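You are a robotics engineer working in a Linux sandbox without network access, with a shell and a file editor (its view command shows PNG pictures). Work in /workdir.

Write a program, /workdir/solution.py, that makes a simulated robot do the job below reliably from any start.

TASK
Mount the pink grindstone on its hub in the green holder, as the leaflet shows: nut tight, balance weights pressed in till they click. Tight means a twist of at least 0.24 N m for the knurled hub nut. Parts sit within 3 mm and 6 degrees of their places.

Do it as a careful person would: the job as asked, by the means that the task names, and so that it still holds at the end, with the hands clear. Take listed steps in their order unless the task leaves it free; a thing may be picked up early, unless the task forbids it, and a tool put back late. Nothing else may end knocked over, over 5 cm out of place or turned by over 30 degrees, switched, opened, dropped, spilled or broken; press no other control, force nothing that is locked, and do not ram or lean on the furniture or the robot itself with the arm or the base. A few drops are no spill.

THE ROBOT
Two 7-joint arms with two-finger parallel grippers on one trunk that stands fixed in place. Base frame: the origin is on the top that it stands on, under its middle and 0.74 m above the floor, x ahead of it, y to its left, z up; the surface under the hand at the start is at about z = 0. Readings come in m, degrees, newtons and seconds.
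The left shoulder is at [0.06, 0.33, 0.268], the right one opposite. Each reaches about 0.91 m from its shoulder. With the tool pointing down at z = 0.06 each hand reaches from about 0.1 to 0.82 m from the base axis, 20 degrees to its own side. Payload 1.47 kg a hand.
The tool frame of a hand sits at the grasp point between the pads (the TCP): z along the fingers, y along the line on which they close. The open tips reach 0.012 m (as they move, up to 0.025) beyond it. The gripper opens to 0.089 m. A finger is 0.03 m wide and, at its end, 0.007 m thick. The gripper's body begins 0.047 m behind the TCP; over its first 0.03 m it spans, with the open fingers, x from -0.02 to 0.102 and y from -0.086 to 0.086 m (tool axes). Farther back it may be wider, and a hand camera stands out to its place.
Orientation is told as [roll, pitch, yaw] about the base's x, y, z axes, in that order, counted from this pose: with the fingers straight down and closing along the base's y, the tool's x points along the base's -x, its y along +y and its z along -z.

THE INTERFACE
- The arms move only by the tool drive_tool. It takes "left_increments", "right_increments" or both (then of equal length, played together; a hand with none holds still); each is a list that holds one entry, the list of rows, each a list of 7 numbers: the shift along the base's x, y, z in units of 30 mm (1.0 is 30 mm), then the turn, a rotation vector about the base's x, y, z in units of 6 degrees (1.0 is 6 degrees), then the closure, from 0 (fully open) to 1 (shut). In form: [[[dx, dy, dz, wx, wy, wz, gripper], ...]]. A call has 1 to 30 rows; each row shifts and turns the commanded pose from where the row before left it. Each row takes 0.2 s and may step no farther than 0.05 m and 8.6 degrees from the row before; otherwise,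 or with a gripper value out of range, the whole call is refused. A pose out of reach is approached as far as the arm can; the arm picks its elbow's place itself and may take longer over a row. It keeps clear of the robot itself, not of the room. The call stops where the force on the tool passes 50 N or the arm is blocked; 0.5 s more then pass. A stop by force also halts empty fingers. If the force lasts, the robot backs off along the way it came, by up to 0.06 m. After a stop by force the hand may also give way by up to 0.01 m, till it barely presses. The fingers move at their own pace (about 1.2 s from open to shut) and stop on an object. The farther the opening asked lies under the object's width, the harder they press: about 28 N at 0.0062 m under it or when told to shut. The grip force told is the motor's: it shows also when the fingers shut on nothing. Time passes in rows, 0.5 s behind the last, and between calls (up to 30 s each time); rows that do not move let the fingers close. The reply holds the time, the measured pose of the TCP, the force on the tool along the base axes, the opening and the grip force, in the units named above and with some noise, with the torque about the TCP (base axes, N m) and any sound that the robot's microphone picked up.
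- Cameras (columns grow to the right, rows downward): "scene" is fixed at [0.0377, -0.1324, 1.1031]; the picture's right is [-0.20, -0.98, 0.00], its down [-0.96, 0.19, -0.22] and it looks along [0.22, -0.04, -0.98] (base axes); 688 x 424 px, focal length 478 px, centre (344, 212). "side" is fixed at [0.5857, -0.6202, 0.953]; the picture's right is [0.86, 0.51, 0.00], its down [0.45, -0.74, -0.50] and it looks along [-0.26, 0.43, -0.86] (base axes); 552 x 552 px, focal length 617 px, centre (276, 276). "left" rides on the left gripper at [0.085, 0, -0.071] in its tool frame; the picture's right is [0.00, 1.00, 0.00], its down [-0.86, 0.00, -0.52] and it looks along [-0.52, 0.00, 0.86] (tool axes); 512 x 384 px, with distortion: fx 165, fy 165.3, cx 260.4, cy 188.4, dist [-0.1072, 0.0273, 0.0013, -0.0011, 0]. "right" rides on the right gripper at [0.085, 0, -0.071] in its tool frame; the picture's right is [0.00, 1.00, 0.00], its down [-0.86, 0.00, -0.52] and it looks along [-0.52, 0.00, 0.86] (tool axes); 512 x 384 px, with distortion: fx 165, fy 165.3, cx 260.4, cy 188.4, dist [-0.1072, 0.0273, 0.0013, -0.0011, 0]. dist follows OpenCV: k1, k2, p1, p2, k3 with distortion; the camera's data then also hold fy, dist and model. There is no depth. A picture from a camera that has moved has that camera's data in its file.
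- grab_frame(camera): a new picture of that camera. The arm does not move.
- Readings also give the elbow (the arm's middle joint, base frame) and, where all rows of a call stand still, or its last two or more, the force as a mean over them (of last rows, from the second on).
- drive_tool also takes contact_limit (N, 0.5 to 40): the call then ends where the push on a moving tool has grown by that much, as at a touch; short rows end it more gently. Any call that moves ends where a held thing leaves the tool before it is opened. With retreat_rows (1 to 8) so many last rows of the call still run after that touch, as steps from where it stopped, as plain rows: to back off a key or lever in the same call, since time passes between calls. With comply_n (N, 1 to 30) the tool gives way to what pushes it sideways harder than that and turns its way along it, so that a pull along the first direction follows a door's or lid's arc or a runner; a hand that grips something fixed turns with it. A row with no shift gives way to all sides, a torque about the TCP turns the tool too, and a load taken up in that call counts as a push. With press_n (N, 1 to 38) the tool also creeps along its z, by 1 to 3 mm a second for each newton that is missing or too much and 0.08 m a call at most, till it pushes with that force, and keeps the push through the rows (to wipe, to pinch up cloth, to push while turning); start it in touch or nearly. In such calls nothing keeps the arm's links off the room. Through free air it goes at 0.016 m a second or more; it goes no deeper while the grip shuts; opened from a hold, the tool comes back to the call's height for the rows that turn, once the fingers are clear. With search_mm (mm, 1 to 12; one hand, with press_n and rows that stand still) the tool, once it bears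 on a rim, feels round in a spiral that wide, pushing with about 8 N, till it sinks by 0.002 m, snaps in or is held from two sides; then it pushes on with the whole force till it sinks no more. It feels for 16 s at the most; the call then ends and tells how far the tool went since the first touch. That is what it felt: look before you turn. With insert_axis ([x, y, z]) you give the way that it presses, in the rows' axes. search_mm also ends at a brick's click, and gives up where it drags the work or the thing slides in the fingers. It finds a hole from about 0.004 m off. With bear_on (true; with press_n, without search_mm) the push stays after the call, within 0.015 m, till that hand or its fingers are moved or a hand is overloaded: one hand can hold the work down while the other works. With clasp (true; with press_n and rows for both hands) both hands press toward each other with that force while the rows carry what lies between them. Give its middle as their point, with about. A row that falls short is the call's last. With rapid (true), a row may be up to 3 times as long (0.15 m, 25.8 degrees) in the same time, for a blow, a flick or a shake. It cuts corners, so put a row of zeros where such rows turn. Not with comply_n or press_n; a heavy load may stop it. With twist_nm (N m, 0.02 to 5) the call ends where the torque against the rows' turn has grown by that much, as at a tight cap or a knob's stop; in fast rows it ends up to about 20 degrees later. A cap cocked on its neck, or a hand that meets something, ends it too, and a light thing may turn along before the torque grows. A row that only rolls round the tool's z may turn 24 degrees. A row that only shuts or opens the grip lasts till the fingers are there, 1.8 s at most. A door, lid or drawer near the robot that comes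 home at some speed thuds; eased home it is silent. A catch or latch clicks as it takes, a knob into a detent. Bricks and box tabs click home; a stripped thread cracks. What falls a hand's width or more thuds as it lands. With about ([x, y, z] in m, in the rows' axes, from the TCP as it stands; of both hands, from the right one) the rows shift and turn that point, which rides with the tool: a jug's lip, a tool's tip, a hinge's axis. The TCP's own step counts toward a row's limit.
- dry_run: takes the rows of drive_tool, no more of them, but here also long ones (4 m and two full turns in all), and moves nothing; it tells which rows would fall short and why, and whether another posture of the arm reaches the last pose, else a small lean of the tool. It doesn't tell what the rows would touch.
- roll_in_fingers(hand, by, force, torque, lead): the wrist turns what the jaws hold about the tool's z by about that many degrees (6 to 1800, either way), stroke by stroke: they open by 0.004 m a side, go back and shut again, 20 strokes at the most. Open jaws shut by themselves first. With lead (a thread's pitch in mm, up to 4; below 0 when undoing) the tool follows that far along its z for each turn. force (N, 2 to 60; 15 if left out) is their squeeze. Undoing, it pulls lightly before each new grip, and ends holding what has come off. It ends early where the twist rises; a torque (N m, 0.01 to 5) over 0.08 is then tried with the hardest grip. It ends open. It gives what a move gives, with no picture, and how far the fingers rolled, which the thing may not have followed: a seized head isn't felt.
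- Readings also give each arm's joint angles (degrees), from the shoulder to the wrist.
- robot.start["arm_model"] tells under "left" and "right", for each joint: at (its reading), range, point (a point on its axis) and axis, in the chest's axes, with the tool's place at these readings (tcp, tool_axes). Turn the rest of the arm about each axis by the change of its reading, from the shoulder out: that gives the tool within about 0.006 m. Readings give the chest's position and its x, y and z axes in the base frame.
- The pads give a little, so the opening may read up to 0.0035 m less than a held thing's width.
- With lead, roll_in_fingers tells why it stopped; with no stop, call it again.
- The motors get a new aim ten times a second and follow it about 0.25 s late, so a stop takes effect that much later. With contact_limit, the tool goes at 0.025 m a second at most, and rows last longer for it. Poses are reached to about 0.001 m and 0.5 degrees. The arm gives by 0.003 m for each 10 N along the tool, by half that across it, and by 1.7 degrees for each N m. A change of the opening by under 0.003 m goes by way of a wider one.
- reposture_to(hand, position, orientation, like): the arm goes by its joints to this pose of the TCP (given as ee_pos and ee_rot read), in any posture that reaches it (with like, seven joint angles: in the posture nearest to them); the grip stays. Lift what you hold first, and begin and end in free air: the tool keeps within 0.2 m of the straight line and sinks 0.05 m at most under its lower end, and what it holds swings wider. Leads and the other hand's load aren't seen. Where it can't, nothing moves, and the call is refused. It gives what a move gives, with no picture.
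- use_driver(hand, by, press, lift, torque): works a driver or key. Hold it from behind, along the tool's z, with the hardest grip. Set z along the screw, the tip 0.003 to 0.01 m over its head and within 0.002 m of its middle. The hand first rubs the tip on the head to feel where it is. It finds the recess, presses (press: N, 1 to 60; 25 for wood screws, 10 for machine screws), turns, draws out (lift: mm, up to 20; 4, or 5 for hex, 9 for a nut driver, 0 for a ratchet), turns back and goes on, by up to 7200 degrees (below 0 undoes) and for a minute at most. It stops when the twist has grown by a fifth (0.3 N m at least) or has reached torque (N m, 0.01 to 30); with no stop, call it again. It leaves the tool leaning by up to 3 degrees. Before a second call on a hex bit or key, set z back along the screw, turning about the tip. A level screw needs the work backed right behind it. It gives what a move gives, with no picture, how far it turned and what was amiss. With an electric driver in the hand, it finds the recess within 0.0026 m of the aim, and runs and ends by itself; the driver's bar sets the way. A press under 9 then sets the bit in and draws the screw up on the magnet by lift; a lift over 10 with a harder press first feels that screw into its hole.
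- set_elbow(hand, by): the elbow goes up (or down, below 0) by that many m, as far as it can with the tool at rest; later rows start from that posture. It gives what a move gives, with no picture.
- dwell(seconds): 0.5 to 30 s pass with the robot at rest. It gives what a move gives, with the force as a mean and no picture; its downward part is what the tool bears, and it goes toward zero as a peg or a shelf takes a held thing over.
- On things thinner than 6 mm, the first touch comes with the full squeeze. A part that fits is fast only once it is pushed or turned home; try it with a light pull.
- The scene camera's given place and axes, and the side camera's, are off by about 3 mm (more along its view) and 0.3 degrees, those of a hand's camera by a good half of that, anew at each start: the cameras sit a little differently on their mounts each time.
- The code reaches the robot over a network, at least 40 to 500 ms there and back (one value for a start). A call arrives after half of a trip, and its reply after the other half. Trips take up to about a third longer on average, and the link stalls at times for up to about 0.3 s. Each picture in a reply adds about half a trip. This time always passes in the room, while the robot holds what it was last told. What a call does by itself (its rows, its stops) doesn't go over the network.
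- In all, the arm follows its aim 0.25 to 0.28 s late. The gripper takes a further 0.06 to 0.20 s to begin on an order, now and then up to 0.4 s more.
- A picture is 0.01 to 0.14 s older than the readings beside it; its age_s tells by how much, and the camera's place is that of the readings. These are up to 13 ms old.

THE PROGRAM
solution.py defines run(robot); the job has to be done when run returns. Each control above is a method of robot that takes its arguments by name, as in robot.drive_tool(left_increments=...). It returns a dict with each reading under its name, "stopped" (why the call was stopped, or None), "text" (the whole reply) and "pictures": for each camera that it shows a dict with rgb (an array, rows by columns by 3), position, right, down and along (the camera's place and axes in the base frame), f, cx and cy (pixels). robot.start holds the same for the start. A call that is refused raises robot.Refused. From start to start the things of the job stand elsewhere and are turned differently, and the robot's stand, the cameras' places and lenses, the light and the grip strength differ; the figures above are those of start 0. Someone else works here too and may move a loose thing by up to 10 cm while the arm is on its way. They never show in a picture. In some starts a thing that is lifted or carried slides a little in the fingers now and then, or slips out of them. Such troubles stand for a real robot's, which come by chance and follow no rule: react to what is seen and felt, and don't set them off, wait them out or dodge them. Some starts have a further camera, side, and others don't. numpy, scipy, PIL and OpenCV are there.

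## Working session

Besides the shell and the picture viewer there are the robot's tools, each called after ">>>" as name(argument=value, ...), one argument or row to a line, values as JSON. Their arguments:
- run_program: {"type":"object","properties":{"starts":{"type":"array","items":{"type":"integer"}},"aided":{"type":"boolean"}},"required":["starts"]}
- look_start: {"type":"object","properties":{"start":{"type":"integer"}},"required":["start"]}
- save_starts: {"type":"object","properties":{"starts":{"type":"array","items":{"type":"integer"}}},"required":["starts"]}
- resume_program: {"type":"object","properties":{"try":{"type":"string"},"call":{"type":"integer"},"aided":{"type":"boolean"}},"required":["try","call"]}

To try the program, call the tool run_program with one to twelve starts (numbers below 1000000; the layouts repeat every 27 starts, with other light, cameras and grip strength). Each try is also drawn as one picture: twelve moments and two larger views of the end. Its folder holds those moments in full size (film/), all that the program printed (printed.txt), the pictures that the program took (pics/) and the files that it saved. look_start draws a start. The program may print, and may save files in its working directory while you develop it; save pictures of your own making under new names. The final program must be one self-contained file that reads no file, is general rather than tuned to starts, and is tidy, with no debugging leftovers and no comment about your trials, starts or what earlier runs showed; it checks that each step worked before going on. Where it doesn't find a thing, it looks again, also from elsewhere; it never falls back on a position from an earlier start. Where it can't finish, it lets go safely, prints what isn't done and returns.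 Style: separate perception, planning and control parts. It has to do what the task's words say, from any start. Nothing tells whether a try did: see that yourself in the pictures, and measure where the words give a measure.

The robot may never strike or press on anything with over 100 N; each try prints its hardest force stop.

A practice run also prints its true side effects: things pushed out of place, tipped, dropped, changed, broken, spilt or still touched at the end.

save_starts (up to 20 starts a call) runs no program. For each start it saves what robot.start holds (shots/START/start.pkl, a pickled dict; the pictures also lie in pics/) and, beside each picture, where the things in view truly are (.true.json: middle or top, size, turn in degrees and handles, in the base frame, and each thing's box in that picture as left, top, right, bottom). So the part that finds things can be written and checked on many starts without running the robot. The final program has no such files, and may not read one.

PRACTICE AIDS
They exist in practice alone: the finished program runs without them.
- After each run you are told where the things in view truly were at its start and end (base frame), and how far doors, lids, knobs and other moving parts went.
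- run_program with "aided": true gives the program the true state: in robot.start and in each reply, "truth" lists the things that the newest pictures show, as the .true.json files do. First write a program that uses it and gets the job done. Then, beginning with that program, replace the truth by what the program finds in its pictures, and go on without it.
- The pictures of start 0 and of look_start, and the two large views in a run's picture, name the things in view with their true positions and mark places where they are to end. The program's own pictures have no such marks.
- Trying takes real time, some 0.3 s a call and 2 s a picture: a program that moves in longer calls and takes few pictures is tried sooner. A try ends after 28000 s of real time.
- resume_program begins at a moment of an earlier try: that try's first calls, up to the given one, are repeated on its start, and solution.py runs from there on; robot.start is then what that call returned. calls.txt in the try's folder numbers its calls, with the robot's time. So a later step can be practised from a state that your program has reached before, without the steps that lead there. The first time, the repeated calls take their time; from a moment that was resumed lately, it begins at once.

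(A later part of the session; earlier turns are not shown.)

```bash
cd /workdir; wc -l src/*; cat src/p5_planning.py
```

```text
   317 src/p1_model.py
   238 src/p2_perception.py
   184 src/p3_fit.py
   116 src/p4_find.py
   537 src/p5_planning.py
   250 src/p6_control.py
   147 src/p7_scout.py
   535 src/p8_job.py
  2324 total


# ======================================================================================
# Planning: grips, postures and ways that keep clear of everything else
# ======================================================================================

YAWS = np.arange(0.0, 360.0, 15.0)
PITCHES = (0, 15, -15, 30, -30, 45, -45)
CARRY_HEIGHT = STUD_TOP + 0.022
CRADLE_HEIGHT = STUD_TOP + 0.038
JAW_ROOM = 0.014
LIFT_OFF = 0.008
MOST_MOVED = 0.14
CRADLE_PITCH = 33.0
# How high the fingertips may meet the stone (see Cradle), each with a cost.
CRADLE_TOUCHES = ((-0.009, 0.0), (-0.005, 1.0), (0.007, 4.5))
FIXTURE_SIZES = {"crate": (0.103, 0.15, 0.103, 0.014), "block": (0.0625, 0.017, 0.011, 0.003),
                 "board": (0.08, 0.03, 0.006, 0.003)}


def part_spheres(part):
    """Points all over a part."""
    points = []
    for radius, bottom, top in part.shape.sections:
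        for circle in spaced(0, radius, 0.012)[1:]:
            around = heading(spaced(0, 360, np.degrees((0.004 if circle == radius else 0.012) / circle))[1:])
            points += [around * circle + height * UP
                       for height in (spaced(bottom, top, 0.016) if circle == radius else [top])]
    return spheres(np.vstack(points) @ part.frame.T + part.foot, 0.0)


def stand_spheres(part):
    """The rest or the peg that a part lies on."""
    around = 0.026 * heading(YAWS) if part.kind == "stone" else 0.008 * heading(YAWS[::3])
    return spheres(part.foot + np.vstack([around - 0.008 * UP, 0.3 * around]), 0.008)


def slab_spheres(place, half_x, half_y, top, radius):
    step = max(0.008, 2 * radius)
    return spheres(place.to_base(lattice(spaced(-half_x, half_x, step), spaced(-half_y, half_y, step),
                                         spaced(0, top, 0.05)[1:])), radius)


@dataclass
class Bench:
    """All that is known of the bench."""
    holder: Place
    leaflet: Place
    posts: list
    parts: list = field(default_factory=list)
    fixtures: dict = field(default_factory=dict)
    stands: list = field(default_factory=list)
    surveyed: bool = False

    def loose(self, kind=None):
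        return [part for part in self.parts if not part.mounted and kind in (None, part.kind)]

    def stack(self, kind=None):
        return [part for part in self.parts if part.mounted and kind in (None, part.kind)]

    def unmounted(self, kind):
        return COUNTS[kind] - len(self.stack(kind))

    def note(self, found):
        """Takes in newly seen loose parts; one too many of a kind counts only if it can be a known one, moved."""
        def gap(first, second):
            return level_gap(first.middle, second.middle) if first.kind == second.kind else np.inf

        unseen = [part for part in self.loose() if all(gap(part, new) > 0.012 for new in found)]
        found = sorted(found, key=lambda new: min((gap(part, new) for part in self.loose()), default=1.0) > 0.012)
        self.parts = self.stack() + unseen
        for new in found:
            if len(self.loose(new.kind)) >= self.unmounted(new.kind):
                moved = min(unseen, key=partial(gap, new), default=None)
                if moved is None or gap(moved, new) > MOST_MOVED:
                    continue
                unseen.remove(moved)
                self.parts.remove(moved)
            self.parts.append(new)
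            if abs(new.foot[2] - STAND_HEIGHTS.get(new.kind, np.inf)) < 0.002:
                stand = stand_spheres(new)
                self.stands = [old for old in self.stands if level_gap(old[0], stand[0]) > 0.005] + [stand]

    def bounds(self):
        corners = self.holder.to_base(lattice(BENCH_DEPTH, BENCH_WIDTH, [0.0]))
        return corners.min(axis=0), corners.max(axis=0)

    def open_at(self, points):
        """Where neither the leaflet nor the robot takes up the bench."""
        local = self.leaflet.to_local(points)
        free = self.covers(points, 0.02) & ((local[..., 0] < 0) | (np.abs(local[..., 1]) > LEAFLET_WIDTH / 2 + 0.01))
        for post in self.posts:
            free &= level_gap(points, post) > 0.078
        return free

    def levels(self, kind, points):
        """The heights at which a loose part may rest, each with where that is."""
        aside = level_gap(points, self.holder.origin)
        yield 0.0, np.abs(self.holder.to_local(points)[..., :2]).max(axis=-1) > PLATE_HALF
        if kind in STAND_HEIGHTS:
            yield STAND_HEIGHTS[kind], aside > PLATE_HALF
        if self.stack("stone"):
            yield UPPER_BLOTTER_SEAT, (aside > SHAPES["flange"].radius + 0.004) & (aside < SHAPES["stone"].radius)

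    def covers(self, points, margin):
        local = self.holder.to_local(points)
        return ((local[..., 0] > BENCH_DEPTH[0] + margin) & (local[..., 0] < BENCH_DEPTH[1] - margin)
                & (local[..., 1] > BENCH_WIDTH[0] + margin) & (local[..., 1] < BENCH_WIDTH[1] - margin))

    def wall_room(self, points):
        """Distance from the walls behind and to the right, and from the things on the next bench."""
        local = self.holder.to_local(points)
        return np.min([BENCH_DEPTH[1] - local[..., 0], local[..., 1] - BENCH_WIDTH[0],
                       BENCH_WIDTH[1] + 0.3 - local[..., 1]], axis=0)

    def obstacles(self, without=()):
        sheet = lattice(spaced(-LEAFLET_WIDTH / 2, LEAFLET_WIDTH / 2, 0.02), spaced(0, LEAFLET_LENGTH, 0.02))
        rows = [MAST, spheres(self.leaflet.to_base(leaflet_points(*sheet.T)), 0.014),
                slab_spheres(self.holder, PLATE_HALF, PLATE_HALF, PLATE_TOP, 0.0),
                slab_spheres(self.holder, COLLAR_HALF, COLLAR_HALF, COLLAR_TOP, 0.0),
                spheres(self.holder.to_base(lattice([-0.044, 0.044], [-0.044, 0.044], [PLATE_TOP])), 0.007)]
        rows += [slab_spheres(place, *FIXTURE_SIZES[name]) for name, place in self.fixtures.items()]
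        if not self.surveyed:
            blanket = lattice(spaced(*BENCH_DEPTH, 0.04), spaced(*BENCH_WIDTH, 0.04), [0.055])
            rows.append(spheres(self.holder.to_base(blanket + np.outer(blanket[:, 0] > 0.2, 0.045 * UP)), 0.02))
        return np.vstack(rows + self.stands + [part_spheres(part) for part in self.parts if part not in without])


@dataclass
class Stance:
    """A pose of a hand in free air, with the arm's posture there."""
    hand: str
    position: np.ndarray
    rotation: np.ndarray
    joints: np.ndarray
    cost: float = 0.0


@dataclass
class Cradle:
    """How both hands hold the stone, which is too wide for one: the open fingers slope in towards it.

    `touch` is the height of the fingertips' corners over the stone's underside. Below zero the stone
    lies on the fingers; above zero, for where there is no room beneath, they clasp its side.
    On the way to the holder the whole hold turns by `swing`.
    """
    opening: float
    touch: float
    bearings: dict
    swing: float = 0.0

    @property
    def half_angle(self):
        return np.degrees(np.arcsin(self.opening / SHAPES["stone"].grip_width))

    @property
    def underlap(self):
        return max(-self.touch, 0) * np.tan(np.radians(CRADLE_PITCH))

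    @property
    def free_gap(self):
        return self.underlap + 0.005

    def pose(self, hand, foot, gap):
        """A hand's pose at `gap` from a stone."""
        bearing = self.bearings[hand]
        rotation = tool_rotation(CRADLE_PITCH, bearing)
        reach = SHAPES["stone"].radius * np.cos(np.radians(self.half_angle)) - self.underlap + gap
        corner = [FINGER_HALF, 0.0, tip_depth(self.opening)]
        return foot + reach * heading(bearing) + self.touch * UP - rotation @ corner, rotation


def carried(foot, height=CARRY_HEIGHT):
    """The point over a place at the height at which parts are carried."""
    return foot * [1, 1, 0] + height * UP


def backing(rotations, rise):
    """The way back along the fingers that raises the hand by so much."""
    return rotations[..., 2] * rise / np.minimum(rotations[..., 2:, 2], -0.4)


def pitch_of(held):
    """The tool's pitch at which a held part is upright."""
    return np.degrees(np.arctan2(held.axis[0], -held.axis[2]))


def held_endways(held):
    return abs(held.axis[1]) > 0.7


def span(held):
    """How wide a held part is between the fingers."""
    return held.shape.height if held_endways(held) else held.shape.grip_width


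def held_part(kind, pitch, across, height):
    """A part in the tool's axes: its axis meets the fingers' ends at `across`, at `height` over its foot."""
    axis = tool_rotation(pitch, 0.0).T @ UP
    return Part(kind, np.array([across, 0.0, tip_depth(SHAPES[kind].grip_width)]) - height * axis, axis)


def grips(part):
    """Ways to hold a part such that it can be mounted from there, each with a cost."""
    if part.kind == "weight":
        # Near the fingers' side, and leaning away from it: the nut stands right beside the hole.
        for lean, side in itertools.product((45, 35) if part.lying else (0, 15, 28, 40), (1, -1)):
            across = FINGER_HALF - 0.005 / np.cos(np.radians(lean))
            sink = (FINGER_HALF + across) * np.sin(np.radians(lean))
            height = 0.0125 if part.lying else max(0.0105, 0.002 + sink)
            yield held_part("weight", side * lean, side * across, height), 0 if part.lying else (lean / 22) ** 2
        return
    if part.kind == "nut" and part.lying:
        yield from ((held_part("nut", pitch, 0.0, 0.004), 0) for pitch in (45, -45, 35, -35))
        return
    lowest = {"hub": 0.029, "flange": 0.0025, "nut": 0.005, "blotter": -min(0.004, part.foot[2] - 0.0003)}[part.kind]
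    for pitch in PITCHES:
        across = -0.009 * np.clip(pitch / 30, -1, 1)
        height = lowest + (FINGER_HALF - abs(across)) * np.sin(np.radians(abs(pitch)))
        yield held_part(part.kind, pitch, across, height), (pitch / 25) ** 2


def end_grips(part):
    """Ways to hold a lying part from end to end, near a corner of the fingers."""
    inset, length = 0.53 * part.shape.radius, part.shape.height
    for side, end in itertools.product((1, -1), repeat=2):
        foot = np.array([side * (FINGER_HALF - inset), -end * length / 2, tip_depth(length) - inset])
        yield Part(part.kind, foot, np.array([0.0, end, 0.0])), 2.5


def bench_grips(part, lean):
    """Ways to hold a toppled part, only to set it down elsewhere with the given lean."""
    shape, across = part.shape, spaced(-0.0105, 0.0105, 0.0015)[:, None]
    if lean == round(part.lean) == 90:
        yield from end_grips(part)
    _, bottom, top = shape.sections[shape.gripped]
    middle, tip = (bottom + top) / 2, tip_depth(shape.grip_width)
    # The fingers' corners stay over the bench in both poses, and over the hub's own flange.
    floors = [(rest, shape.rest_height(rest) + middle * np.cos(np.radians(rest))) for rest in (part.lean, lean)]
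    leans, rooms = np.transpose(floors + [(0.0, middle - bottom - 0.002)] * (part.kind == "hub"))
    for slant, side in itertools.product(PITCHES, (1, -1)):
        pitch = side * ((part.lean + lean) / 2 + slant)
        tilts = np.radians(pitch - side * leans)
        camera_heights = rooms + CAMERA_IN_TOOL[0] * np.sin(tilts) + (tip - CAMERA_IN_TOOL[2]) * np.cos(tilts)
        if np.cos(tilts).min() < 0.3 or camera_heights[:2].min() < 0.03:
            continue
        sinks = FINGER_HALF * np.abs(np.sin(tilts)) + across * np.sin(tilts)
        depths = np.minimum(((rooms - 0.0015 - sinks) / np.cos(tilts)).min(axis=1), 0.008)
        best, axis = np.argmax(depths - 0.1 * np.abs(across[:, 0])), tool_rotation(pitch, 0.0).T @ UP
        if depths[best] > -0.2 * (top - bottom):
            gripped = np.array([across[best, 0], 0.0, tip - depths[best]])
            yield Part(part.kind, gripped - middle * axis, axis), (slant / 25) ** 2 - 400 * min(depths[best], 0)


def pick_rotations(part, held):
    """Tool axes with which a part that lies as it does comes to be held in the given way."""
    if held_endways(held):
        return np.array([tool_rotation(pitch, azimuth(part.axis * held.axis[1]) - 90) for pitch in PITCHES])
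    yaws = azimuth(part.axis) + np.array([0.0, 180.0] if part.lying else [0.0, 180.0, 15.0, 195.0, -15.0, 165.0])
    return part.frame @ tool_rotation(pitch_of(held), yaws if 10 < part.lean < 170 else YAWS)


def crowding(clearance, least=0.002):
    """The cost of passing close to something."""
    return np.where(clearance < least, np.inf, 3 * np.exp(-np.maximum(clearance - least, 0) / 0.005))


class Planner:
    def __init__(self, chains, bench):
        self.chains, self.bench = chains, bench
        self.columns = np.vstack([chain.column for chain in chains.values()])

    def obstacles(self, without=()):
        return np.vstack([self.bench.obstacles(without), self.columns])

    def obstacles_round_stack(self):
        obstacles = self.obstacles([part for part in self.bench.parts
                                    if level_gap(part.middle, self.bench.holder.origin) < 0.03])
        return obstacles[level_gap(obstacles[:, :3], self.bench.holder.origin) > 0.045]

    def arm_spheres(self, hand, joints):
        """Spheres that hold an arm and its hand in all the given postures."""
        chain = self.chains[hand]
        tcp, tool, _, _ = chain.forward(joints)
        rows = [spheres(tcp + tool @ centre, radius) for centre, radius in (
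            ([0, 0, -0.01], 0.06), ([0, 0, -0.08], 0.085), ([0, 0, -0.15], 0.06), (CAMERA_IN_TOOL, 0.045))]
        return np.vstack(rows + [chain.links(joints).reshape(-1, 4)])

    def clearance(self, hand, positions, rotations, joints, boxes, obstacles, held=None):
        """For each pose, the least distance of arm, hand and held part from the obstacles."""
        centres, halves = boxes.mean(axis=1), (boxes[:, 1] - boxes[:, 0]) / 2
        chain = self.chains[hand]
        apart = np.vstack([obstacles[level_gap(obstacles[:, :3], chain.shoulder) > 0.001],
                           spheres(self.chains[other(hand)].shoulder + np.outer([0.05, 0.2], UP), 0.14)])
        least = []
        for position, rotation, links in zip(positions, rotations, chain.links(joints)):
            local = (obstacles[:, :3] - position) @ rotation
            near = np.linalg.norm(local - [0, 0, -0.09], axis=1) - obstacles[:, 3] < 0.23
            local, radii = local[near], obstacles[near, 3]
            beyond = np.abs(local[:, None] - centres) - halves
            gaps = [np.linalg.norm(np.maximum(beyond, 0), axis=2).min(axis=1) - radii,
                    sphere_gaps(links, apart), self.bench.wall_room(links[:, :3]) - links[:, 3],
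                    self.bench.wall_room(centres @ rotation.T + position) - 0.05]
            floors = position[2] + centres @ rotation[2] - halves @ np.abs(rotation[2])
            gaps.append(np.where(floors > 0, floors + 0.05 * (boxes[:, 0, 2] > -0.035), floors))
            if held is not None:
                along = (local - held.foot) @ held.axis
                aside = np.linalg.norm(np.cross(local - held.foot, held.axis), axis=1)
                gaps += [np.hypot(np.maximum(aside - radius, 0), along - np.clip(along, bottom, top)) - radii + 0.0015
                         for radius, bottom, top in held.shape.sections]
            least.append(np.concatenate(gaps).min())
        return np.array(least)

    def postures(self, hand, positions, rotations):
        """For each pose the easiest posture, and its strain."""
        chain = self.chains[hand]
        seeds = chain.seed(positions, rotations)
        seeds = np.vstack([seeds, seeds * [1, 1, 1, 1, 1, 1, -1]])
        joints, strain = chain.solve(np.tile(positions, (2, 1)), np.tile(rotations, (2, 1, 1)), seeds)
        best = np.arange(len(positions)) + len(positions) * strain.reshape(2, -1).argmin(axis=0)
        return joints[best], strain[best]

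    def stances(self, hand, positions, rotations, ways, boxes, obstacles, held=None, least=0.002):
        """The stances at `ways` from the poses from which the hand can go straight to them."""
        low, strain = self.postures(hand, positions, rotations)
        reached = np.isfinite(strain)
        if not reached.any():
            return []
        positions, rotations, ways, low, strain = (
            values[reached] for values in (positions, rotations, ways + 0 * positions, low, strain))
        high, high_strain = self.chains[hand].solve(positions + ways, rotations, low)
        room = np.min([self.clearance(hand, positions + share * ways, rotations, low + share * (high - low),
                                      boxes, obstacles, held if share > 0.1 else None)
                       for share in ((0.0, 0.12, 0.25, 0.42, 0.6, 1.0) if ways.any() else (0.0,))], axis=0)
        costs = np.maximum(strain, high_strain) + crowding(room, least) + (np.abs(high - low).max(axis=1) / 50) ** 4
        return [Stance(hand, *entry) for entry in zip(positions + ways, rotations, high, costs) if entry[-1] < 8]

    def placings(self, hand, held, seats):
        """Stances above the seats (foot and tool yaw) from which a held part can be set down upright."""
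        feet, yaws = (np.array(column) for column in zip(*seats))
        rotations, width = tool_rotation(pitch_of(held), yaws), span(held)
        return self.stances(hand, feet - rotations @ held.foot, rotations, carried(feet) - feet,
                            hand_boxes(width, width + JAW_ROOM), self.obstacles_round_stack())

    def pickings(self, hand, part, held):
        rotations, width = pick_rotations(part, held), span(held)
        beneath = self.bench.stack() if level_gap(part.foot, self.bench.holder.origin) < 0.012 else []
        return self.stances(hand, part.foot - rotations @ held.foot, rotations,
                            backing(rotations, max(CARRY_HEIGHT - part.foot[2], 0.05)),
                            hand_boxes(width, width + JAW_ROOM), self.obstacles([part] + beneath), held)

    def settings(self, places, hand, held):
        """Stances from which a held part can be set down at one of the places, which each come with a cost."""
        return [replace(stance, cost=stance.cost + cost)
                for place, cost in places for stance in self.pickings(hand, place, held)]

    def picking(self, part, ways, onward=None, spoilt=()):
        """The best stance above a part and which of the ways to grip it from there, or None.

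        `onward` gives for a hand and a grip the stances that the part may go to; `spoilt` are stances that failed.
        """
        best = None
        for (held, grip_cost), hand in itertools.product(sorted(ways, key=lambda way: way[1]), HANDS):
            if best is not None and best[0].cost <= grip_cost + 0.1:
                break
            stances = [replace(stance, cost=stance.cost + 4 * failures) for stance in self.pickings(hand, part, held)
                       if (failures := sum(alike(stance, bad) for bad in spoilt)) < 2]
            later = [stance.cost for stance in onward(hand, held)] if stances and onward else [0.0]
            if stances and later:
                stance = cheapest(stances)
                stance.cost += grip_cost + min(later)
                if best is None or stance.cost < best[0].cost:
                    best = stance, held
        return best

    def pressings(self, point, yaws, opening):
        """Stances over the stack from which the fingertips can go straight down to a point."""
        positions = np.tile(point + tip_depth(opening) * UP, (len(yaws), 1))
        return [stance for hand in HANDS for stance in self.stances(
            hand, positions, tool_rotation(0.0, yaws), carried(point) + 0.01 * UP - point,
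            hand_boxes(opening, opening + JAW_ROOM), self.obstacles_round_stack())]

    def later_effort(self, part, ways):
        """The cost of taking up a part in one of the given ways once the stone is on the hub."""
        stone = Part("stone", self.bench.holder.origin + STONE_SEAT * UP, mounted=True)
        parts = [known for known in self.bench.parts if known.kind != "stone"] + [stone]
        plan = Planner(self.chains, replace(self.bench, parts=parts)).picking(part, ways)
        return plan[0].cost if plan else np.inf

    def handy_places(self, part, lean):
        """A part as it would rest with a lean at spots with room all round, and the cost of taking it from each."""
        spots = self.bench.holder.to_base(lattice(spaced(-0.16, 0.1, 0.02), spaced(-0.3, 0.4, 0.02), [0.0]))
        obstacles = self.obstacles([part])
        room = sphere_gaps(spheres(spots, 0.0), obstacles[obstacles[:, 2] < 0.25] * [1, 1, 0, 1])
        way = level_gap(spots, self.bench.holder.origin)
        merit = np.minimum(room, 0.09) - 0.05 * (way + level_gap(spots, part.middle)) - (way < 0.17)
        places = []
        for _ in range(6):
            spot = spots[merit.argmax()]
            merit[level_gap(spots, spot) < 0.05] -= 1
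            places += resting_poses(part.kind, spot, lean, 45.0)
        ways = [(held, cost + 2) for held, cost in grips(places[0])]
        ways += bench_grips(places[0], 90 if lean == 180 else 0) if lean else ()
        efforts = [self.later_effort(place, ways) for place in places]
        return [(places[index], efforts[index]) for index in np.argsort(efforts)[:3] if np.isfinite(efforts[index])]

    def swing(self, stance, centre, angle, opening):
        """The easier of the two turns by an angle about the vertical through a centre, or None."""
        boxes, obstacles, costs = hand_boxes(opening, opening + JAW_ROOM), self.obstacles_round_stack(), {}
        for whole in (angle, -angle):
            joints, costs[whole] = stance.joints[None], 0.0
            for rotation in turn(np.outer(np.linspace(0, whole, 8), UP))[:, None]:
                pose = centre + rotation @ (stance.position - centre), rotation @ stance.rotation
                joints, strain = self.chains[stance.hand].solve(*pose, joints)
                room = self.clearance(stance.hand, *pose, joints, boxes, obstacles)
                costs[whole] = max(costs[whole], (strain + crowding(room))[0])
        best = min(costs, key=costs.get)
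        return best if costs[best] < 6 else None

    def outlooks(self, hand, eyes, pitches, opening, yaws=YAWS):
        """Stances that put the hand's camera at one of the given places, the first ones for choice."""
        found = []
        for rank, eye in enumerate(eyes):
            rotations = np.vstack([tool_rotation(pitch, yaws) for pitch in pitches])
            stances = self.stances(hand, eye - rotations @ CAMERA_IN_TOOL, rotations, np.zeros(3),
                                   hand_boxes(opening, opening), self.obstacles(), least=0.012)
            found += [replace(stance, cost=stance.cost + 0.5 * rank) for stance in stances]
            if found and cheapest(found).cost < 0.5 * (rank + 1):
                break
        return found

    def rests(self, hand):
        """Stances high up round the shoulder, with the arm drawn in more or less."""
        radii, bearings = lattice([0.27, 0.19], np.arange(-120.0, 121.0, 20.0)).T
        positions = self.chains[hand].shoulder + radii[:, None] * heading(bearings) + np.outer(0.31 - radii, UP)
        return self.stances(hand, positions, tool_rotation(0.0, bearings + 180), np.zeros(3),
                            hand_boxes(0.0, FULL_OPENING), self.obstacles(), least=0.03)

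    def routes(self, start, goal, opening, held, others):
        """Lists of stances by which an arm gets to a goal with room to spare, the shortest first."""
        hand, chain = goal.hand, self.chains[goal.hand]
        obstacles, boxes = np.vstack([self.obstacles(), others]), hand_boxes(opening, opening)
        nodes, checked = [start, goal], {}

        def clear(first, second):
            if (first, second) not in checked:
                joints = sweep([nodes[first].joints, nodes[second].joints])
                positions, rotations, _, _ = chain.forward(joints)
                room = self.clearance(hand, positions, rotations, joints, boxes, obstacles, held)
                checked[first, second] = room.min() >= min(0.015, room[0] - 0.003 if first == 0 else 1,
                                                           room[-1] - 0.003 if second == 1 else 1)
            return checked[first, second]

        if clear(0, 1):
            yield [goal]
        for end, rise in itertools.product((start, goal), (0.05, 0.12, 0.2)):
            joints, strain = chain.solve(end.position[None] + rise * UP, end.rotation[None], end.joints[None])
            if np.isfinite(strain[0]):
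                nodes.append(Stance(hand, end.position + rise * UP, end.rotation, joints[0]))
        nodes += self.rests(hand)[::3]
        lengths = [[60 + np.abs(a.joints - b.joints) @ [1, 1, 1, 1, 0.5, 0.5, 0.3] for b in nodes] for a in nodes]
        ways = [(0, *vias, 1) for count in (1, 2, 3) for vias in itertools.permutations(range(2, len(nodes)), count)]
        for way in sorted(ways, key=lambda way: sum(lengths[a][b] for a, b in zip(way, way[1:]))):
            if all(clear(a, b) for a, b in zip(way, way[1:])):
                yield [nodes[index] for index in way[1:]]

    def cradle_costs(self, cradle, foot, obstacles):
        """The cost of holding the stone at a place, for each pair of the cradle's bearings."""
        boxes, top = hand_boxes(cradle.opening, cradle.opening), carried(foot, CRADLE_HEIGHT)
        costs, links = [], []
        for hand in HANDS:
            joints, strain = self.postures(hand, *cradle.pose(hand, top, cradle.free_gap))
            room = np.inf
            for share, gap in ((1.0, cradle.free_gap), (0.4, cradle.free_gap), (0.0, cradle.free_gap), (0.0, 0.0)):
                positions, rotations = cradle.pose(hand, foot + share * (top - foot), gap)
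                joints, more = self.chains[hand].solve(positions, rotations, joints)
                straight_wrist = np.clip((22 - joints[:, 5]) / 14, 0, None) ** 2
                strain = np.maximum(strain, more + straight_wrist)
                room = np.minimum(room, self.clearance(hand, positions, rotations, joints, boxes, obstacles))
            costs.append(strain + crowding(room))
            links.append(self.chains[hand].links(joints))
        between = np.array([[sphere_gaps(left, right).min() for right in links[1]] for left in links[0]])
        return costs[0][:, None] + costs[1] + crowding(between / 4)

    def cradling(self, stone, spoilt=()):
        """The best way to take the stone to the holder between both hands, or None."""
        bearings = np.arange(0.0, 181.0, 5.0)
        seat = self.bench.holder.origin + (STONE_SEAT - 0.006) * UP
        best, best_cost = None, 17.0
        for (touch, extra), opening in itertools.product(CRADLE_TOUCHES, (0.085, 0.068, 0.052)):
            if best_cost < extra + 1.5:
                break
            cradle = Cradle(opening, touch, {"left": bearings, "right": bearings + 180})
            stance_angle = cradle.half_angle - np.abs(bearings[:, None] - bearings) / 2
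            taking = (self.cradle_costs(cradle, stone.foot, self.obstacles([stone])) + extra
                      + np.where(stance_angle > 10, (np.maximum(32 - stance_angle, 0) / 12) ** 2, np.inf)
                      + np.abs(bearings[:, None] - bearings) / 20)
            for bad in spoilt:
                taking[np.abs(bearings - bad.bearings["left"]) < 12] += 4
            passing, setting = (
                np.pad(self.cradle_costs(cradle, foot, self.obstacles(self.bench.stack() + [stone])), len(bearings),
                       constant_values=np.inf) for foot in (carried((stone.foot + seat) / 2, CRADLE_HEIGHT), seat))
            for steps in range(-14, 15):
                half, whole = (slice(len(bearings) + lag, 2 * len(bearings) + lag) for lag in (steps // 2, steps))
                costs = taking + 0.1 * passing[half, half] + setting[whole, whole] + abs(steps) / 7
                if costs.min() < best_cost:
                    left, right = bearings[list(np.unravel_index(costs.argmin(), costs.shape))]
                    best = Cradle(opening, touch, {"left": left, "right": right + 180}, 5.0 * steps)
                    best_cost = costs.min()
        return best

    def stance_at(self, hand, position, rotation):
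        return Stance(hand, position, rotation, self.postures(hand, position[None], rotation[None])[0][0])


def sphere_gaps(first, second):
    """For each of the first spheres, the gap to the nearest of the second."""
    return (cdist(first[:, :3], second[:, :3]) - second[:, 3]).min(axis=1) - first[:, 3]


def sweep(postures):
    """Postures along straight ways of the joints from one to the next."""
    return np.vstack([np.linspace(a, b, 3 + int(np.abs((b - a) * [1, 1, 1, 1, 0.6, 0.6, 0.3]).max() / 4))
                      for a, b in zip(postures, postures[1:])])


def cheapest(stances):
    return min(stances, key=lambda stance: stance.cost)


def by_cost(stances, joints):
    """The stances in order of cost, with the way there from the given postures of the arms."""
    return sorted(stances, key=lambda stance: stance.cost + np.abs(stance.joints - joints[stance.hand]).max() / 300)


def alike(first, second):
    return first.hand == second.hand and np.trace(first.rotation.T @ second.rotation) > 2.8
```

```bash
cd /workdir; cat src/p8_job.py | head -420
```

```text
ATTEMPTS = 9
NUT_TORQUES = (0.32, 0.28)
# The hands' push on the stone; one that lies on the fingers would ride up them if it were pushed harder.
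CRADLE_FORCE, CLASP_FORCE = 5.0, 18.0
# How high and how slanted a seated part may look; one that is not seated stands higher than that.
SEAT_TOLERANCES = {"hub": (0.005, 6), "blotter": (0.003, 6), "stone": (0.003, 4), "flange": (0.003, 7),
                   "nut": (0.003, 9)}


class Handler:
    """Takes up, carries and sets down parts with one hand."""

    def __init__(self, scout):
        self.scout, self.pilot, self.rig = scout, scout.pilot, scout.rig
        self.planner, self.bench = scout.planner, scout.bench

    def in_hand(self, hand):
        return self.pilot.held[hand].moved(self.rig.rotation(hand), self.rig.position(hand))

    def in_tool_axes(self, hand, part):
        return part.seen_from(self.rig.rotation(hand), self.rig.position(hand))

    def fetch(self, kind, seats):
        """Takes up a loose part of a kind so that it can go to one of the seats for its grip; gives the hand."""
        parts = self.scout.loose(kind)
        hand = self.take_up(parts, grips, lambda hand, held: self.planner.placings(hand, held, seats(held)))
        if hand is None:
            self.set_aside(parts[0])
            raise Setback(f"the {kind} first had to be moved to where there is more room")
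        return hand

    def set_aside(self, part):
        """Moves a loose part to a free spot on the bench, and as nearly upright as can be."""
        for lean in (0, *part.shape.toppled) if part.lying else (0,):
            places = self.planner.handy_places(part, lean)
            ways = partial(bench_grips, lean=lean) if part.lying else grips
            if hand := self.take_up([part], ways, partial(self.planner.settings, places)):
                if not self.set_down(hand, places):
                    raise Setback(f"the {hand} arm finds no way to a free spot")
                return
        self.scout.lose(part)
        raise Setback(f"no hand can take up the {part.kind} at {part.middle.round(3)}")

    def set_down(self, hand, places):
        """Sets the held part down at one of the places on the bench; tells whether the hand got to any."""
        if not self.pilot.reach_any(self.planner.settings(places, hand, self.pilot.held[hand])):
            return False
        self.check_grip(hand)
        level = places[0][0].foot * UP
        self.rig.shift(hand, -backing(self.rig.rotation(hand), self.rise(hand, level) - 0.006), contact_limit=5)
        self.lower(hand, level, 3)
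        part = self.release(hand)
        part.foot[2] = level[2]
        self.bench.parts.append(part)
        self.scout.expect(part, self.scout.look(hand))
        return True

    def take_up(self, parts, ways, onward):
        """Takes up the handiest of the parts; gives the hand, or None."""
        spoilt = []
        for _ in range(ATTEMPTS):
            plans = [(part, *plan) for part in parts
                     if (plan := self.planner.picking(part, ways(part), onward, spoilt))]
            if not plans:
                break
            part, stance, held = min(plans, key=lambda plan: plan[1].cost - 10 * plan[0].lying)
            self.rig.set_opening(stance.hand, span(held) + JAW_ROOM)
            if self.pilot.reach(stance) and self.grasp(part, stance, held):
                return stance.hand
            spoilt.append(stance)
        return None

    def grasp(self, part, stance, held):
        """Goes down to a part, grips it and comes back up; tells whether it is in the hand."""
        rig, hand, rotation = self.rig, stance.hand, stance.rotation
        self.scout.expect(part, self.scout.look(hand))
        if not rig.reaches({hand: (part.foot - rotation @ held.foot, rotation)}):
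            return False
        aloft = backing(rotation, part.shape.height * abs(part.axis[2]) * 0.5 + 0.018)
        rig.move(hand, part.foot - rotation @ held.foot + aloft, rotation)
        views = self.scout.look(hand)
        if self.scout.confirm(part, views):
            position = part.foot - rotation @ held.foot
            rig.align(hand, position, rotation, speed=0.025, contact_limit=5)
            if np.linalg.norm(rig.position(hand) - position) < 0.003 and self.grip(hand, part, held):
                rig.shift(hand, LIFT_OFF * UP, speed=0.02)
                rig.move(hand, stance.position, rotation)
                self.pilot.check_hold(hand)
                return True
        rig.move(hand, stance.position, rotation)
        self.scout.expect(part, views)
        return False

    def grip(self, hand, part, held):
        """Closes the fingers on a part, lightly on card; tells whether they have it."""
        self.rig.set_opening(hand, span(held) - 0.003 if part.kind == "blotter" else 0.0)
        across, _, along = self.in_tool_axes(hand, part).foot
        self.pilot.held[hand] = replace(held, foot=np.array([across, held.foot[1], along]))
        if not self.pilot.holds(hand):
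            self.pilot.held[hand] = None
            self.rig.set_opening(hand, span(held) + JAW_ROOM)
            return False
        self.bench.parts.remove(part)
        return True

    def check_grip(self, hand):
        """Measures how the part sits between the fingers."""
        views = self.scout.look(hand)
        self.pilot.check_hold(hand)
        part, _ = fit_held(views, self.in_hand(hand), self.rig.rotation(hand)[:, 1])
        self.pilot.held[hand] = self.in_tool_axes(hand, part)

    def bring(self, hand, seats, entry):
        """Takes the held part, upright, to just over the height at which it enters a seat; gives that seat."""
        options = seats(self.pilot.held[hand])
        stance = self.pilot.reach_any(self.planner.placings(hand, self.pilot.held[hand], options))
        if not stance:
            raise Setback(f"the {hand} arm finds no way to the place of the {self.pilot.held[hand].kind}")
        seat = min((foot for foot, _ in options), key=lambda foot: level_gap(foot, self.in_hand(hand).foot))
        for clearance in (0.014, 0.004):
            self.check_grip(hand)
            position = seat * [1, 1, 0] + (entry + clearance) * UP - stance.rotation @ self.pilot.held[hand].foot
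            self.rig.align(hand, position, stance.rotation, speed=0.025, contact_limit=6)
        return seat

    def rise(self, hand, seat):
        """How far the held part is over its seat."""
        return self.in_hand(hand).foot[2] - seat[2]

    def lower(self, hand, seat, force):
        """Lowers the held part till it bears on something."""
        self.pilot.check_hold(hand)
        self.rig.feel([hand], -(self.rise(hand, seat) + 0.004) * UP, force)

    def feel_in(self, hand, seat, force, search_mm=3):
        """Lowers the held part; if it bears on a rim, feels round for the way in. Tells whether it is in."""
        self.lower(hand, seat, force)
        if self.rise(hand, seat) > 0.003:
            self.check_grip(hand)
        if self.rise(hand, seat) > 0.003:
            self.rig.stand(hand, 3, press_n=force, search_mm=search_mm, insert_axis=[0, 0, -1])
        return self.rise(hand, seat) < 0.003

    def release(self, hand):
        """Lets go and rises clear; gives the part as it was last held."""
        part, rig = self.in_hand(hand), self.rig
        rig.set_opening(hand, span(self.pilot.held[hand]) + (0.008 if part.kind == "weight" else JAW_ROOM))
        self.pilot.held[hand] = None
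        self.withdraw(hand)
        return part

    def withdraw(self, hand):
        rig = self.rig
        rig.shift(hand, backing(rig.rotation(hand), 0.015), speed=0.03)
        rig.shift(hand, max(CARRY_HEIGHT + 0.03 - rig.position(hand)[2], 0.005) * UP)

    def press(self, point, yaws, opening, force):
        """Feels down with the fingertips towards a point of the stack; tells how far over it they met something."""
        stance = self.pilot.reach_any(self.planner.pressings(point, yaws, opening))
        if not stance:
            raise Trouble("no hand gets over the stack to press on it")
        rig, hand = self.rig, stance.hand
        rig.set_opening(hand, opening)
        touching, way = point + tip_depth(opening) * UP, STUD_TOP + 0.008 - point[2]
        rig.align(hand, touching + way * UP, stance.rotation, contact_limit=5)
        rig.feel([hand], -(way + 0.003 + 0.0003 * force) * UP, force)
        rise = rig.position(hand)[2] - touching[2]
        rig.move(hand, stance.position, speed=0.05)
        return rise

    def put_down(self, hand):
        """Sets whatever is still in the hand down on what is beneath it; gives the part as it was last held."""
        if self.pilot.holds(hand):
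            self.rig.feel([hand], -(self.in_hand(hand).foot[2] + 0.004) * UP, 3, speed=0.02)
        return self.release(hand)


class StoneBearer:
    """Takes the stone from its rest to the hub between both hands."""

    def __init__(self, scout):
        self.scout, self.pilot, self.rig = scout, scout.pilot, scout.rig
        self.planner, self.bench = scout.planner, scout.bench
        self.cradle, self.stone, self.source = None, None, None

    def inward(self, hand):
        return unit(self.rig.rotation(hand)[:, 2] * [1, 1, 0])

    def go_to(self, foot, gap, speed, **options):
        ways = {hand: self.cradle.pose(hand, foot, gap)[0] - self.rig.position(hand) for hand in HANDS}
        return self.rig.move_both(ways, speed, **options)

    def squeeze(self, steps):
        """Brings the hands' push on the stone's rim to what its hold needs; tells whether that was reached."""
        wanted = CRADLE_FORCE if self.cradle.touch < 0 else CLASP_FORCE
        for _ in range(steps):
            lacks = {hand: wanted + self.rig.force(hand) @ self.inward(hand) for hand in HANDS}
            if np.mean(list(lacks.values())) < 1.5:
                return True
            self.rig.move_both({hand: min(lacks[hand] / 2200, 0.003) * self.inward(hand) for hand in HANDS}, 0.01)
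        return False

    def take(self, stone, cradle):
        """Lifts the stone; tells whether it came up."""
        rig, self.cradle, aloft = self.rig, cradle, carried(stone.foot, CRADLE_HEIGHT)
        for hand in HANDS:
            rig.set_opening(hand, cradle.opening)
            stance = self.planner.stance_at(hand, *cradle.pose(hand, aloft, cradle.free_gap))
            if not self.pilot.reach(stance, other_stays=hand == HANDS[1]):
                return False
        self.scout.expect(stone, self.scout.look(*HANDS))
        if not rig.reaches({hand: cradle.pose(hand, stone.foot, 0.0) for hand in HANDS}):
            return False
        self.go_to(stone.foot + 0.045 * UP, cradle.free_gap, 0.08)
        views = self.scout.look(*HANDS)
        if self.scout.confirm(stone, views) and not self.go_to(stone.foot, cradle.free_gap, 0.02, contact_limit=6):
            if not self.go_to(stone.foot, 0.001, 0.02, contact_limit=6) and self.squeeze(10):
                self.bench.parts.remove(stone)
                self.stone, self.source = stone, stone.foot
                self.bear(stone.foot + 0.012 * UP, 0.015)
                self.check_hold()
                self.bear(aloft, 0.05)
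                return True
            self.part_hands({hand: cradle.pose(hand, stone.foot, cradle.free_gap + 0.003)[0] for hand in HANDS})
        self.raise_hands()
        self.scout.expect(stone, views)
        return False

    def bear(self, foot, speed, swung=0.0):
        """Carries the stone to a place and a share of the swing.

        The robot stops when a finger loses touch; the hold is then checked before going on.
        """
        rig = self.rig
        for _ in range(ATTEMPTS):
            swing = np.mean([wrap(self.cradle.bearings[hand] + swung * self.cradle.swing - azimuth(-self.inward(hand)))
                             for hand in HANDS])
            held = [self.stone.seen_from(rig.rotation(hand), rig.position(hand)) for hand in HANDS]
            paths = rig.carrying(self.stone.foot, foot - self.stone.foot, swing * UP, speed)
            if not rig.reaches({hand: (places[-1], axes[-1]) for hand, (places, axes) in paths.items()}):
                raise Setback("the arms cannot both reach the stone's next place")
            stopped = rig.follow(paths)
            self.stone = Part("stone", np.mean([part.moved(rig.rotation(hand), rig.position(hand)).foot
                                                for part, hand in zip(held, HANDS)], axis=0))
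            if not stopped:
                return
            self.check_hold()
        raise Setback("the arms were stopped again and again while they carried the stone")

    def check_hold(self):
        """Renews the squeeze and measures how the stone lies between the hands."""
        felt = self.squeeze(3)
        guesses = [pose for sunk in (0.0, 0.004) for pose in leaning(self.stone.moved(np.eye(3), -sunk * UP), 5, 10)]
        stone, support = fit_part(self.scout.look(*HANDS), guesses, np.eye(3), 0.005, LEVEL)
        if support > 0.8 * LEAST_SUPPORT["stone"] and stone.foot[2] > self.stone.foot[2] - 0.008:
            self.stone = stone
        elif not felt:
            raise Setback("the stone is neither seen nor felt between the hands")

    def put_on(self):
        """Sets the lifted stone on the hub."""
        for height, speed in ((CRADLE_HEIGHT, 0.05), (STUD_TOP + 0.006, 0.02), (SPIGOT_TOP + 0.004, 0.02)):
            self.check_hold()
            self.bear(self.bench.holder.origin + height * UP, speed, swung=1.0)
        self.put_down(STONE_SEAT)

    def put_back(self):
        """Sets the stone down on the hub if it is over that, or else where it came from; gives it as last held."""
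        if level_gap(self.stone.foot, self.bench.holder.origin) < 0.01:
            return self.put_down(STONE_SEAT)
        if level_gap(self.stone.foot, self.source) > 0.004 and self.squeeze(4):
            with contextlib.suppress(Setback):
                self.bear(carried(self.source, CRADLE_HEIGHT), 0.03)
        return self.put_down(self.source[2])

    def put_down(self, height):
        """Lowers the stone till it bears on something, at a height at the latest; lets go and gives it as last held."""
        rig, stone, self.stone = self.rig, self.stone, None
        lowest = rig.position("left")[2] + height - 0.003 - stone.foot[2]
        apart = {hand: rig.position(hand) - (self.cradle.free_gap + 0.004) * self.inward(hand) for hand in HANDS}
        for _ in range(ATTEMPTS):
            stopped = rig.feel(HANDS, (lowest - rig.position("left")[2]) * UP, 8)
            if LOST_TOUCH not in (stopped or "") or rig.position("left")[2] < lowest + 0.006 or not self.squeeze(3):
                break
        self.part_hands(apart)
        self.raise_hands()
        return stone

    def part_hands(self, goals):
        """A move ends where the fingers lose touch, so it is repeated."""
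        for _ in range(4):
            ways = {hand: (goals[hand] - self.rig.position(hand)) * [1, 1, 0] for hand in HANDS}
            if max(map(np.linalg.norm, ways.values())) > 0.002:
                self.rig.move_both(ways, 0.01)

    def raise_hands(self):
        self.rig.move_both({hand: max(CRADLE_HEIGHT - self.rig.position(hand)[2], 0.005) * UP for hand in HANDS}, 0.06)


class Job:
    """The steps of the leaflet, each with a check of whether it worked."""

    def __init__(self, scout):
        self.scout, self.pilot, self.rig = scout, scout.pilot, scout.rig
        self.planner, self.bench = scout.planner, scout.bench
        self.handler, self.bearer = Handler(scout), StoneBearer(scout)
        self.failed_cradles, self.empty_holes, self.nut_is_tight = [], [], False

    def steps(self):
        """For each of STEP_NAMES, what is done and what tells whether it worked."""
        def ring(kind, seat):
            return partial(self.mount_ring, kind, seat), partial(self.inspect_ring, kind, seat)

        return [(self.mount_hub, partial(self.inspect, "hub", HUB_SEAT)),
                ring("blotter", LOWER_BLOTTER_SEAT),
                (self.mount_stone, partial(self.inspect_ring, "stone", STONE_SEAT)),
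                ring("blotter", UPPER_BLOTTER_SEAT),
                ring("flange", FLANGE_SEAT),
                (self.start_nut, partial(self.inspect, "nut", NUT_START)),
                (self.tighten_nut, self.inspect_nut),
                *[(self.mount_weight, self.inspect_weight)] * COUNTS["weight"]]

    def persist(self, act, check):
        """Repeats a step till its check is passed. A part that fell over the holder may be in its place."""
        for _ in range(ATTEMPTS):
            try:
                act()
            except Setback as setback:
                print(f"Setback: {setback}.")
                part = self.empty_hands()
                if part is None:
                    continue
                if level_gap(part.foot, self.bench.holder.origin) > 0.03:
                    self.scout.lose(part)
                    continue
            if check():
                return
        raise Trouble(f"{ATTEMPTS} attempts have failed")

    def empty_hands(self):
        """Sets down what is held; gives the part as it was last held, or None."""
        for hand in HANDS:
            if self.pilot.held[hand]:
                return self.handler.put_down(hand)
        return self.bearer.put_back() if self.bearer.stone else None

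    def stand_clear(self):
        self.empty_hands()
        for hand in HANDS:
            self.pilot.make_way(hand, spheres(self.bench.holder.origin + STUD_TOP * UP, 0.12))

    def on_axis(self, height):
        return lambda _: [(self.bench.holder.origin + height * UP, yaw) for yaw in YAWS]

    def in_holes(self, held):
        """The fingers stay on the weight's outer side."""
        flip = 180 * (held.middle[0] < 0)
        return [(hole, azimuth(hole - self.bench.holder.origin) + flip) for hole in self.empty_holes]

    def inspect(self, kind, seat):
        """Whether a part that was just let go sits at its height on the holder's axis."""
        origin, (most_rise, most_lean) = self.bench.holder.origin, SEAT_TOLERANCES[kind]
        part, support = fit_stacked(self.scout.circle_stack(2), kind, origin, spaced(seat, seat + 0.027, 0.003))
        if support < 0.8 * LEAST_SUPPORT[kind]:
            self.scout.lose(part)
            return False
        if level_gap(part.foot, origin) < 0.003 and -0.006 < part.foot[2] - seat < most_rise and part.lean < most_lean:
            part = Part(kind, origin + seat * UP, mounted=True)
        self.bench.parts.append(part)
        return part.mounted

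    def inspect_ring(self, kind, seat):
        """As inspect, but a part that has caught on the spigot is first pushed down."""
        origin = self.bench.holder.origin
        if self.inspect(kind, seat):
            return True
        for part in self.bench.loose(kind):
            if level_gap(part.middle, origin) < 0.008:
                yaws = YAWS[np.abs(wrap(YAWS + 90 - azimuth(part.axis), 180)) < (40 if part.lean > 5 else 91)]
                self.handler.press(origin + (seat + part.shape.height) * UP, yaws, SHAPES["hub"].grip_width + 0.009,
                                   5 if kind == "blotter" else 10)
                self.bench.parts.remove(part)
                return self.inspect(kind, seat)
        return False

    def mount_hub(self):
        """The square foot is turned on the socket's rim till it drops in."""
        rig, handler, seats = self.rig, self.handler, self.on_axis(HUB_SEAT)
        if (hub := self.scout.loose("hub")[0]).lying:
            handler.set_aside(hub)
        hand = handler.fetch("hub", seats)
        seat = handler.bring(hand, seats, COLLAR_TOP)
        handler.lower(hand, seat, 5)
        angle = self.planner.swing(rig.stance(hand), seat, 100.0, rig.opening(hand))
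        if handler.rise(hand, seat) > 0.004 and angle:
            turns = turn(np.outer(np.linspace(0, angle, MOST_ROWS + 1)[1:], UP))
            rig.follow({hand: (seat + turns @ (rig.position(hand) - seat), turns @ rig.rotation(hand))},
                       press_n=6, insert_axis=[0, 0, -1], twist_nm=0.15)
            rig.stand(hand, 10, press_n=6, insert_axis=[0, 0, -1])
        handler.release(hand)

    def mount_ring(self, kind, height):
        handler, seats = self.handler, self.on_axis(height)
        hand = handler.fetch(kind, seats)
        seat = handler.bring(hand, seats, SPIGOT_TOP)
        if kind == "blotter":
            handler.lower(hand, seat, 5)
        else:
            handler.feel_in(hand, seat, 6)
        handler.release(hand)

    def clear_round_holder(self):
        """Moves away the loose parts that the mounted stone would make hard to get at."""
        for part in self.bench.loose():
            if part.kind != "stone" and level_gap(part.middle, self.bench.holder.origin) < 0.16:
                if self.planner.later_effort(part, grips(part)) > 3.5:
                    self.handler.set_aside(part)
```

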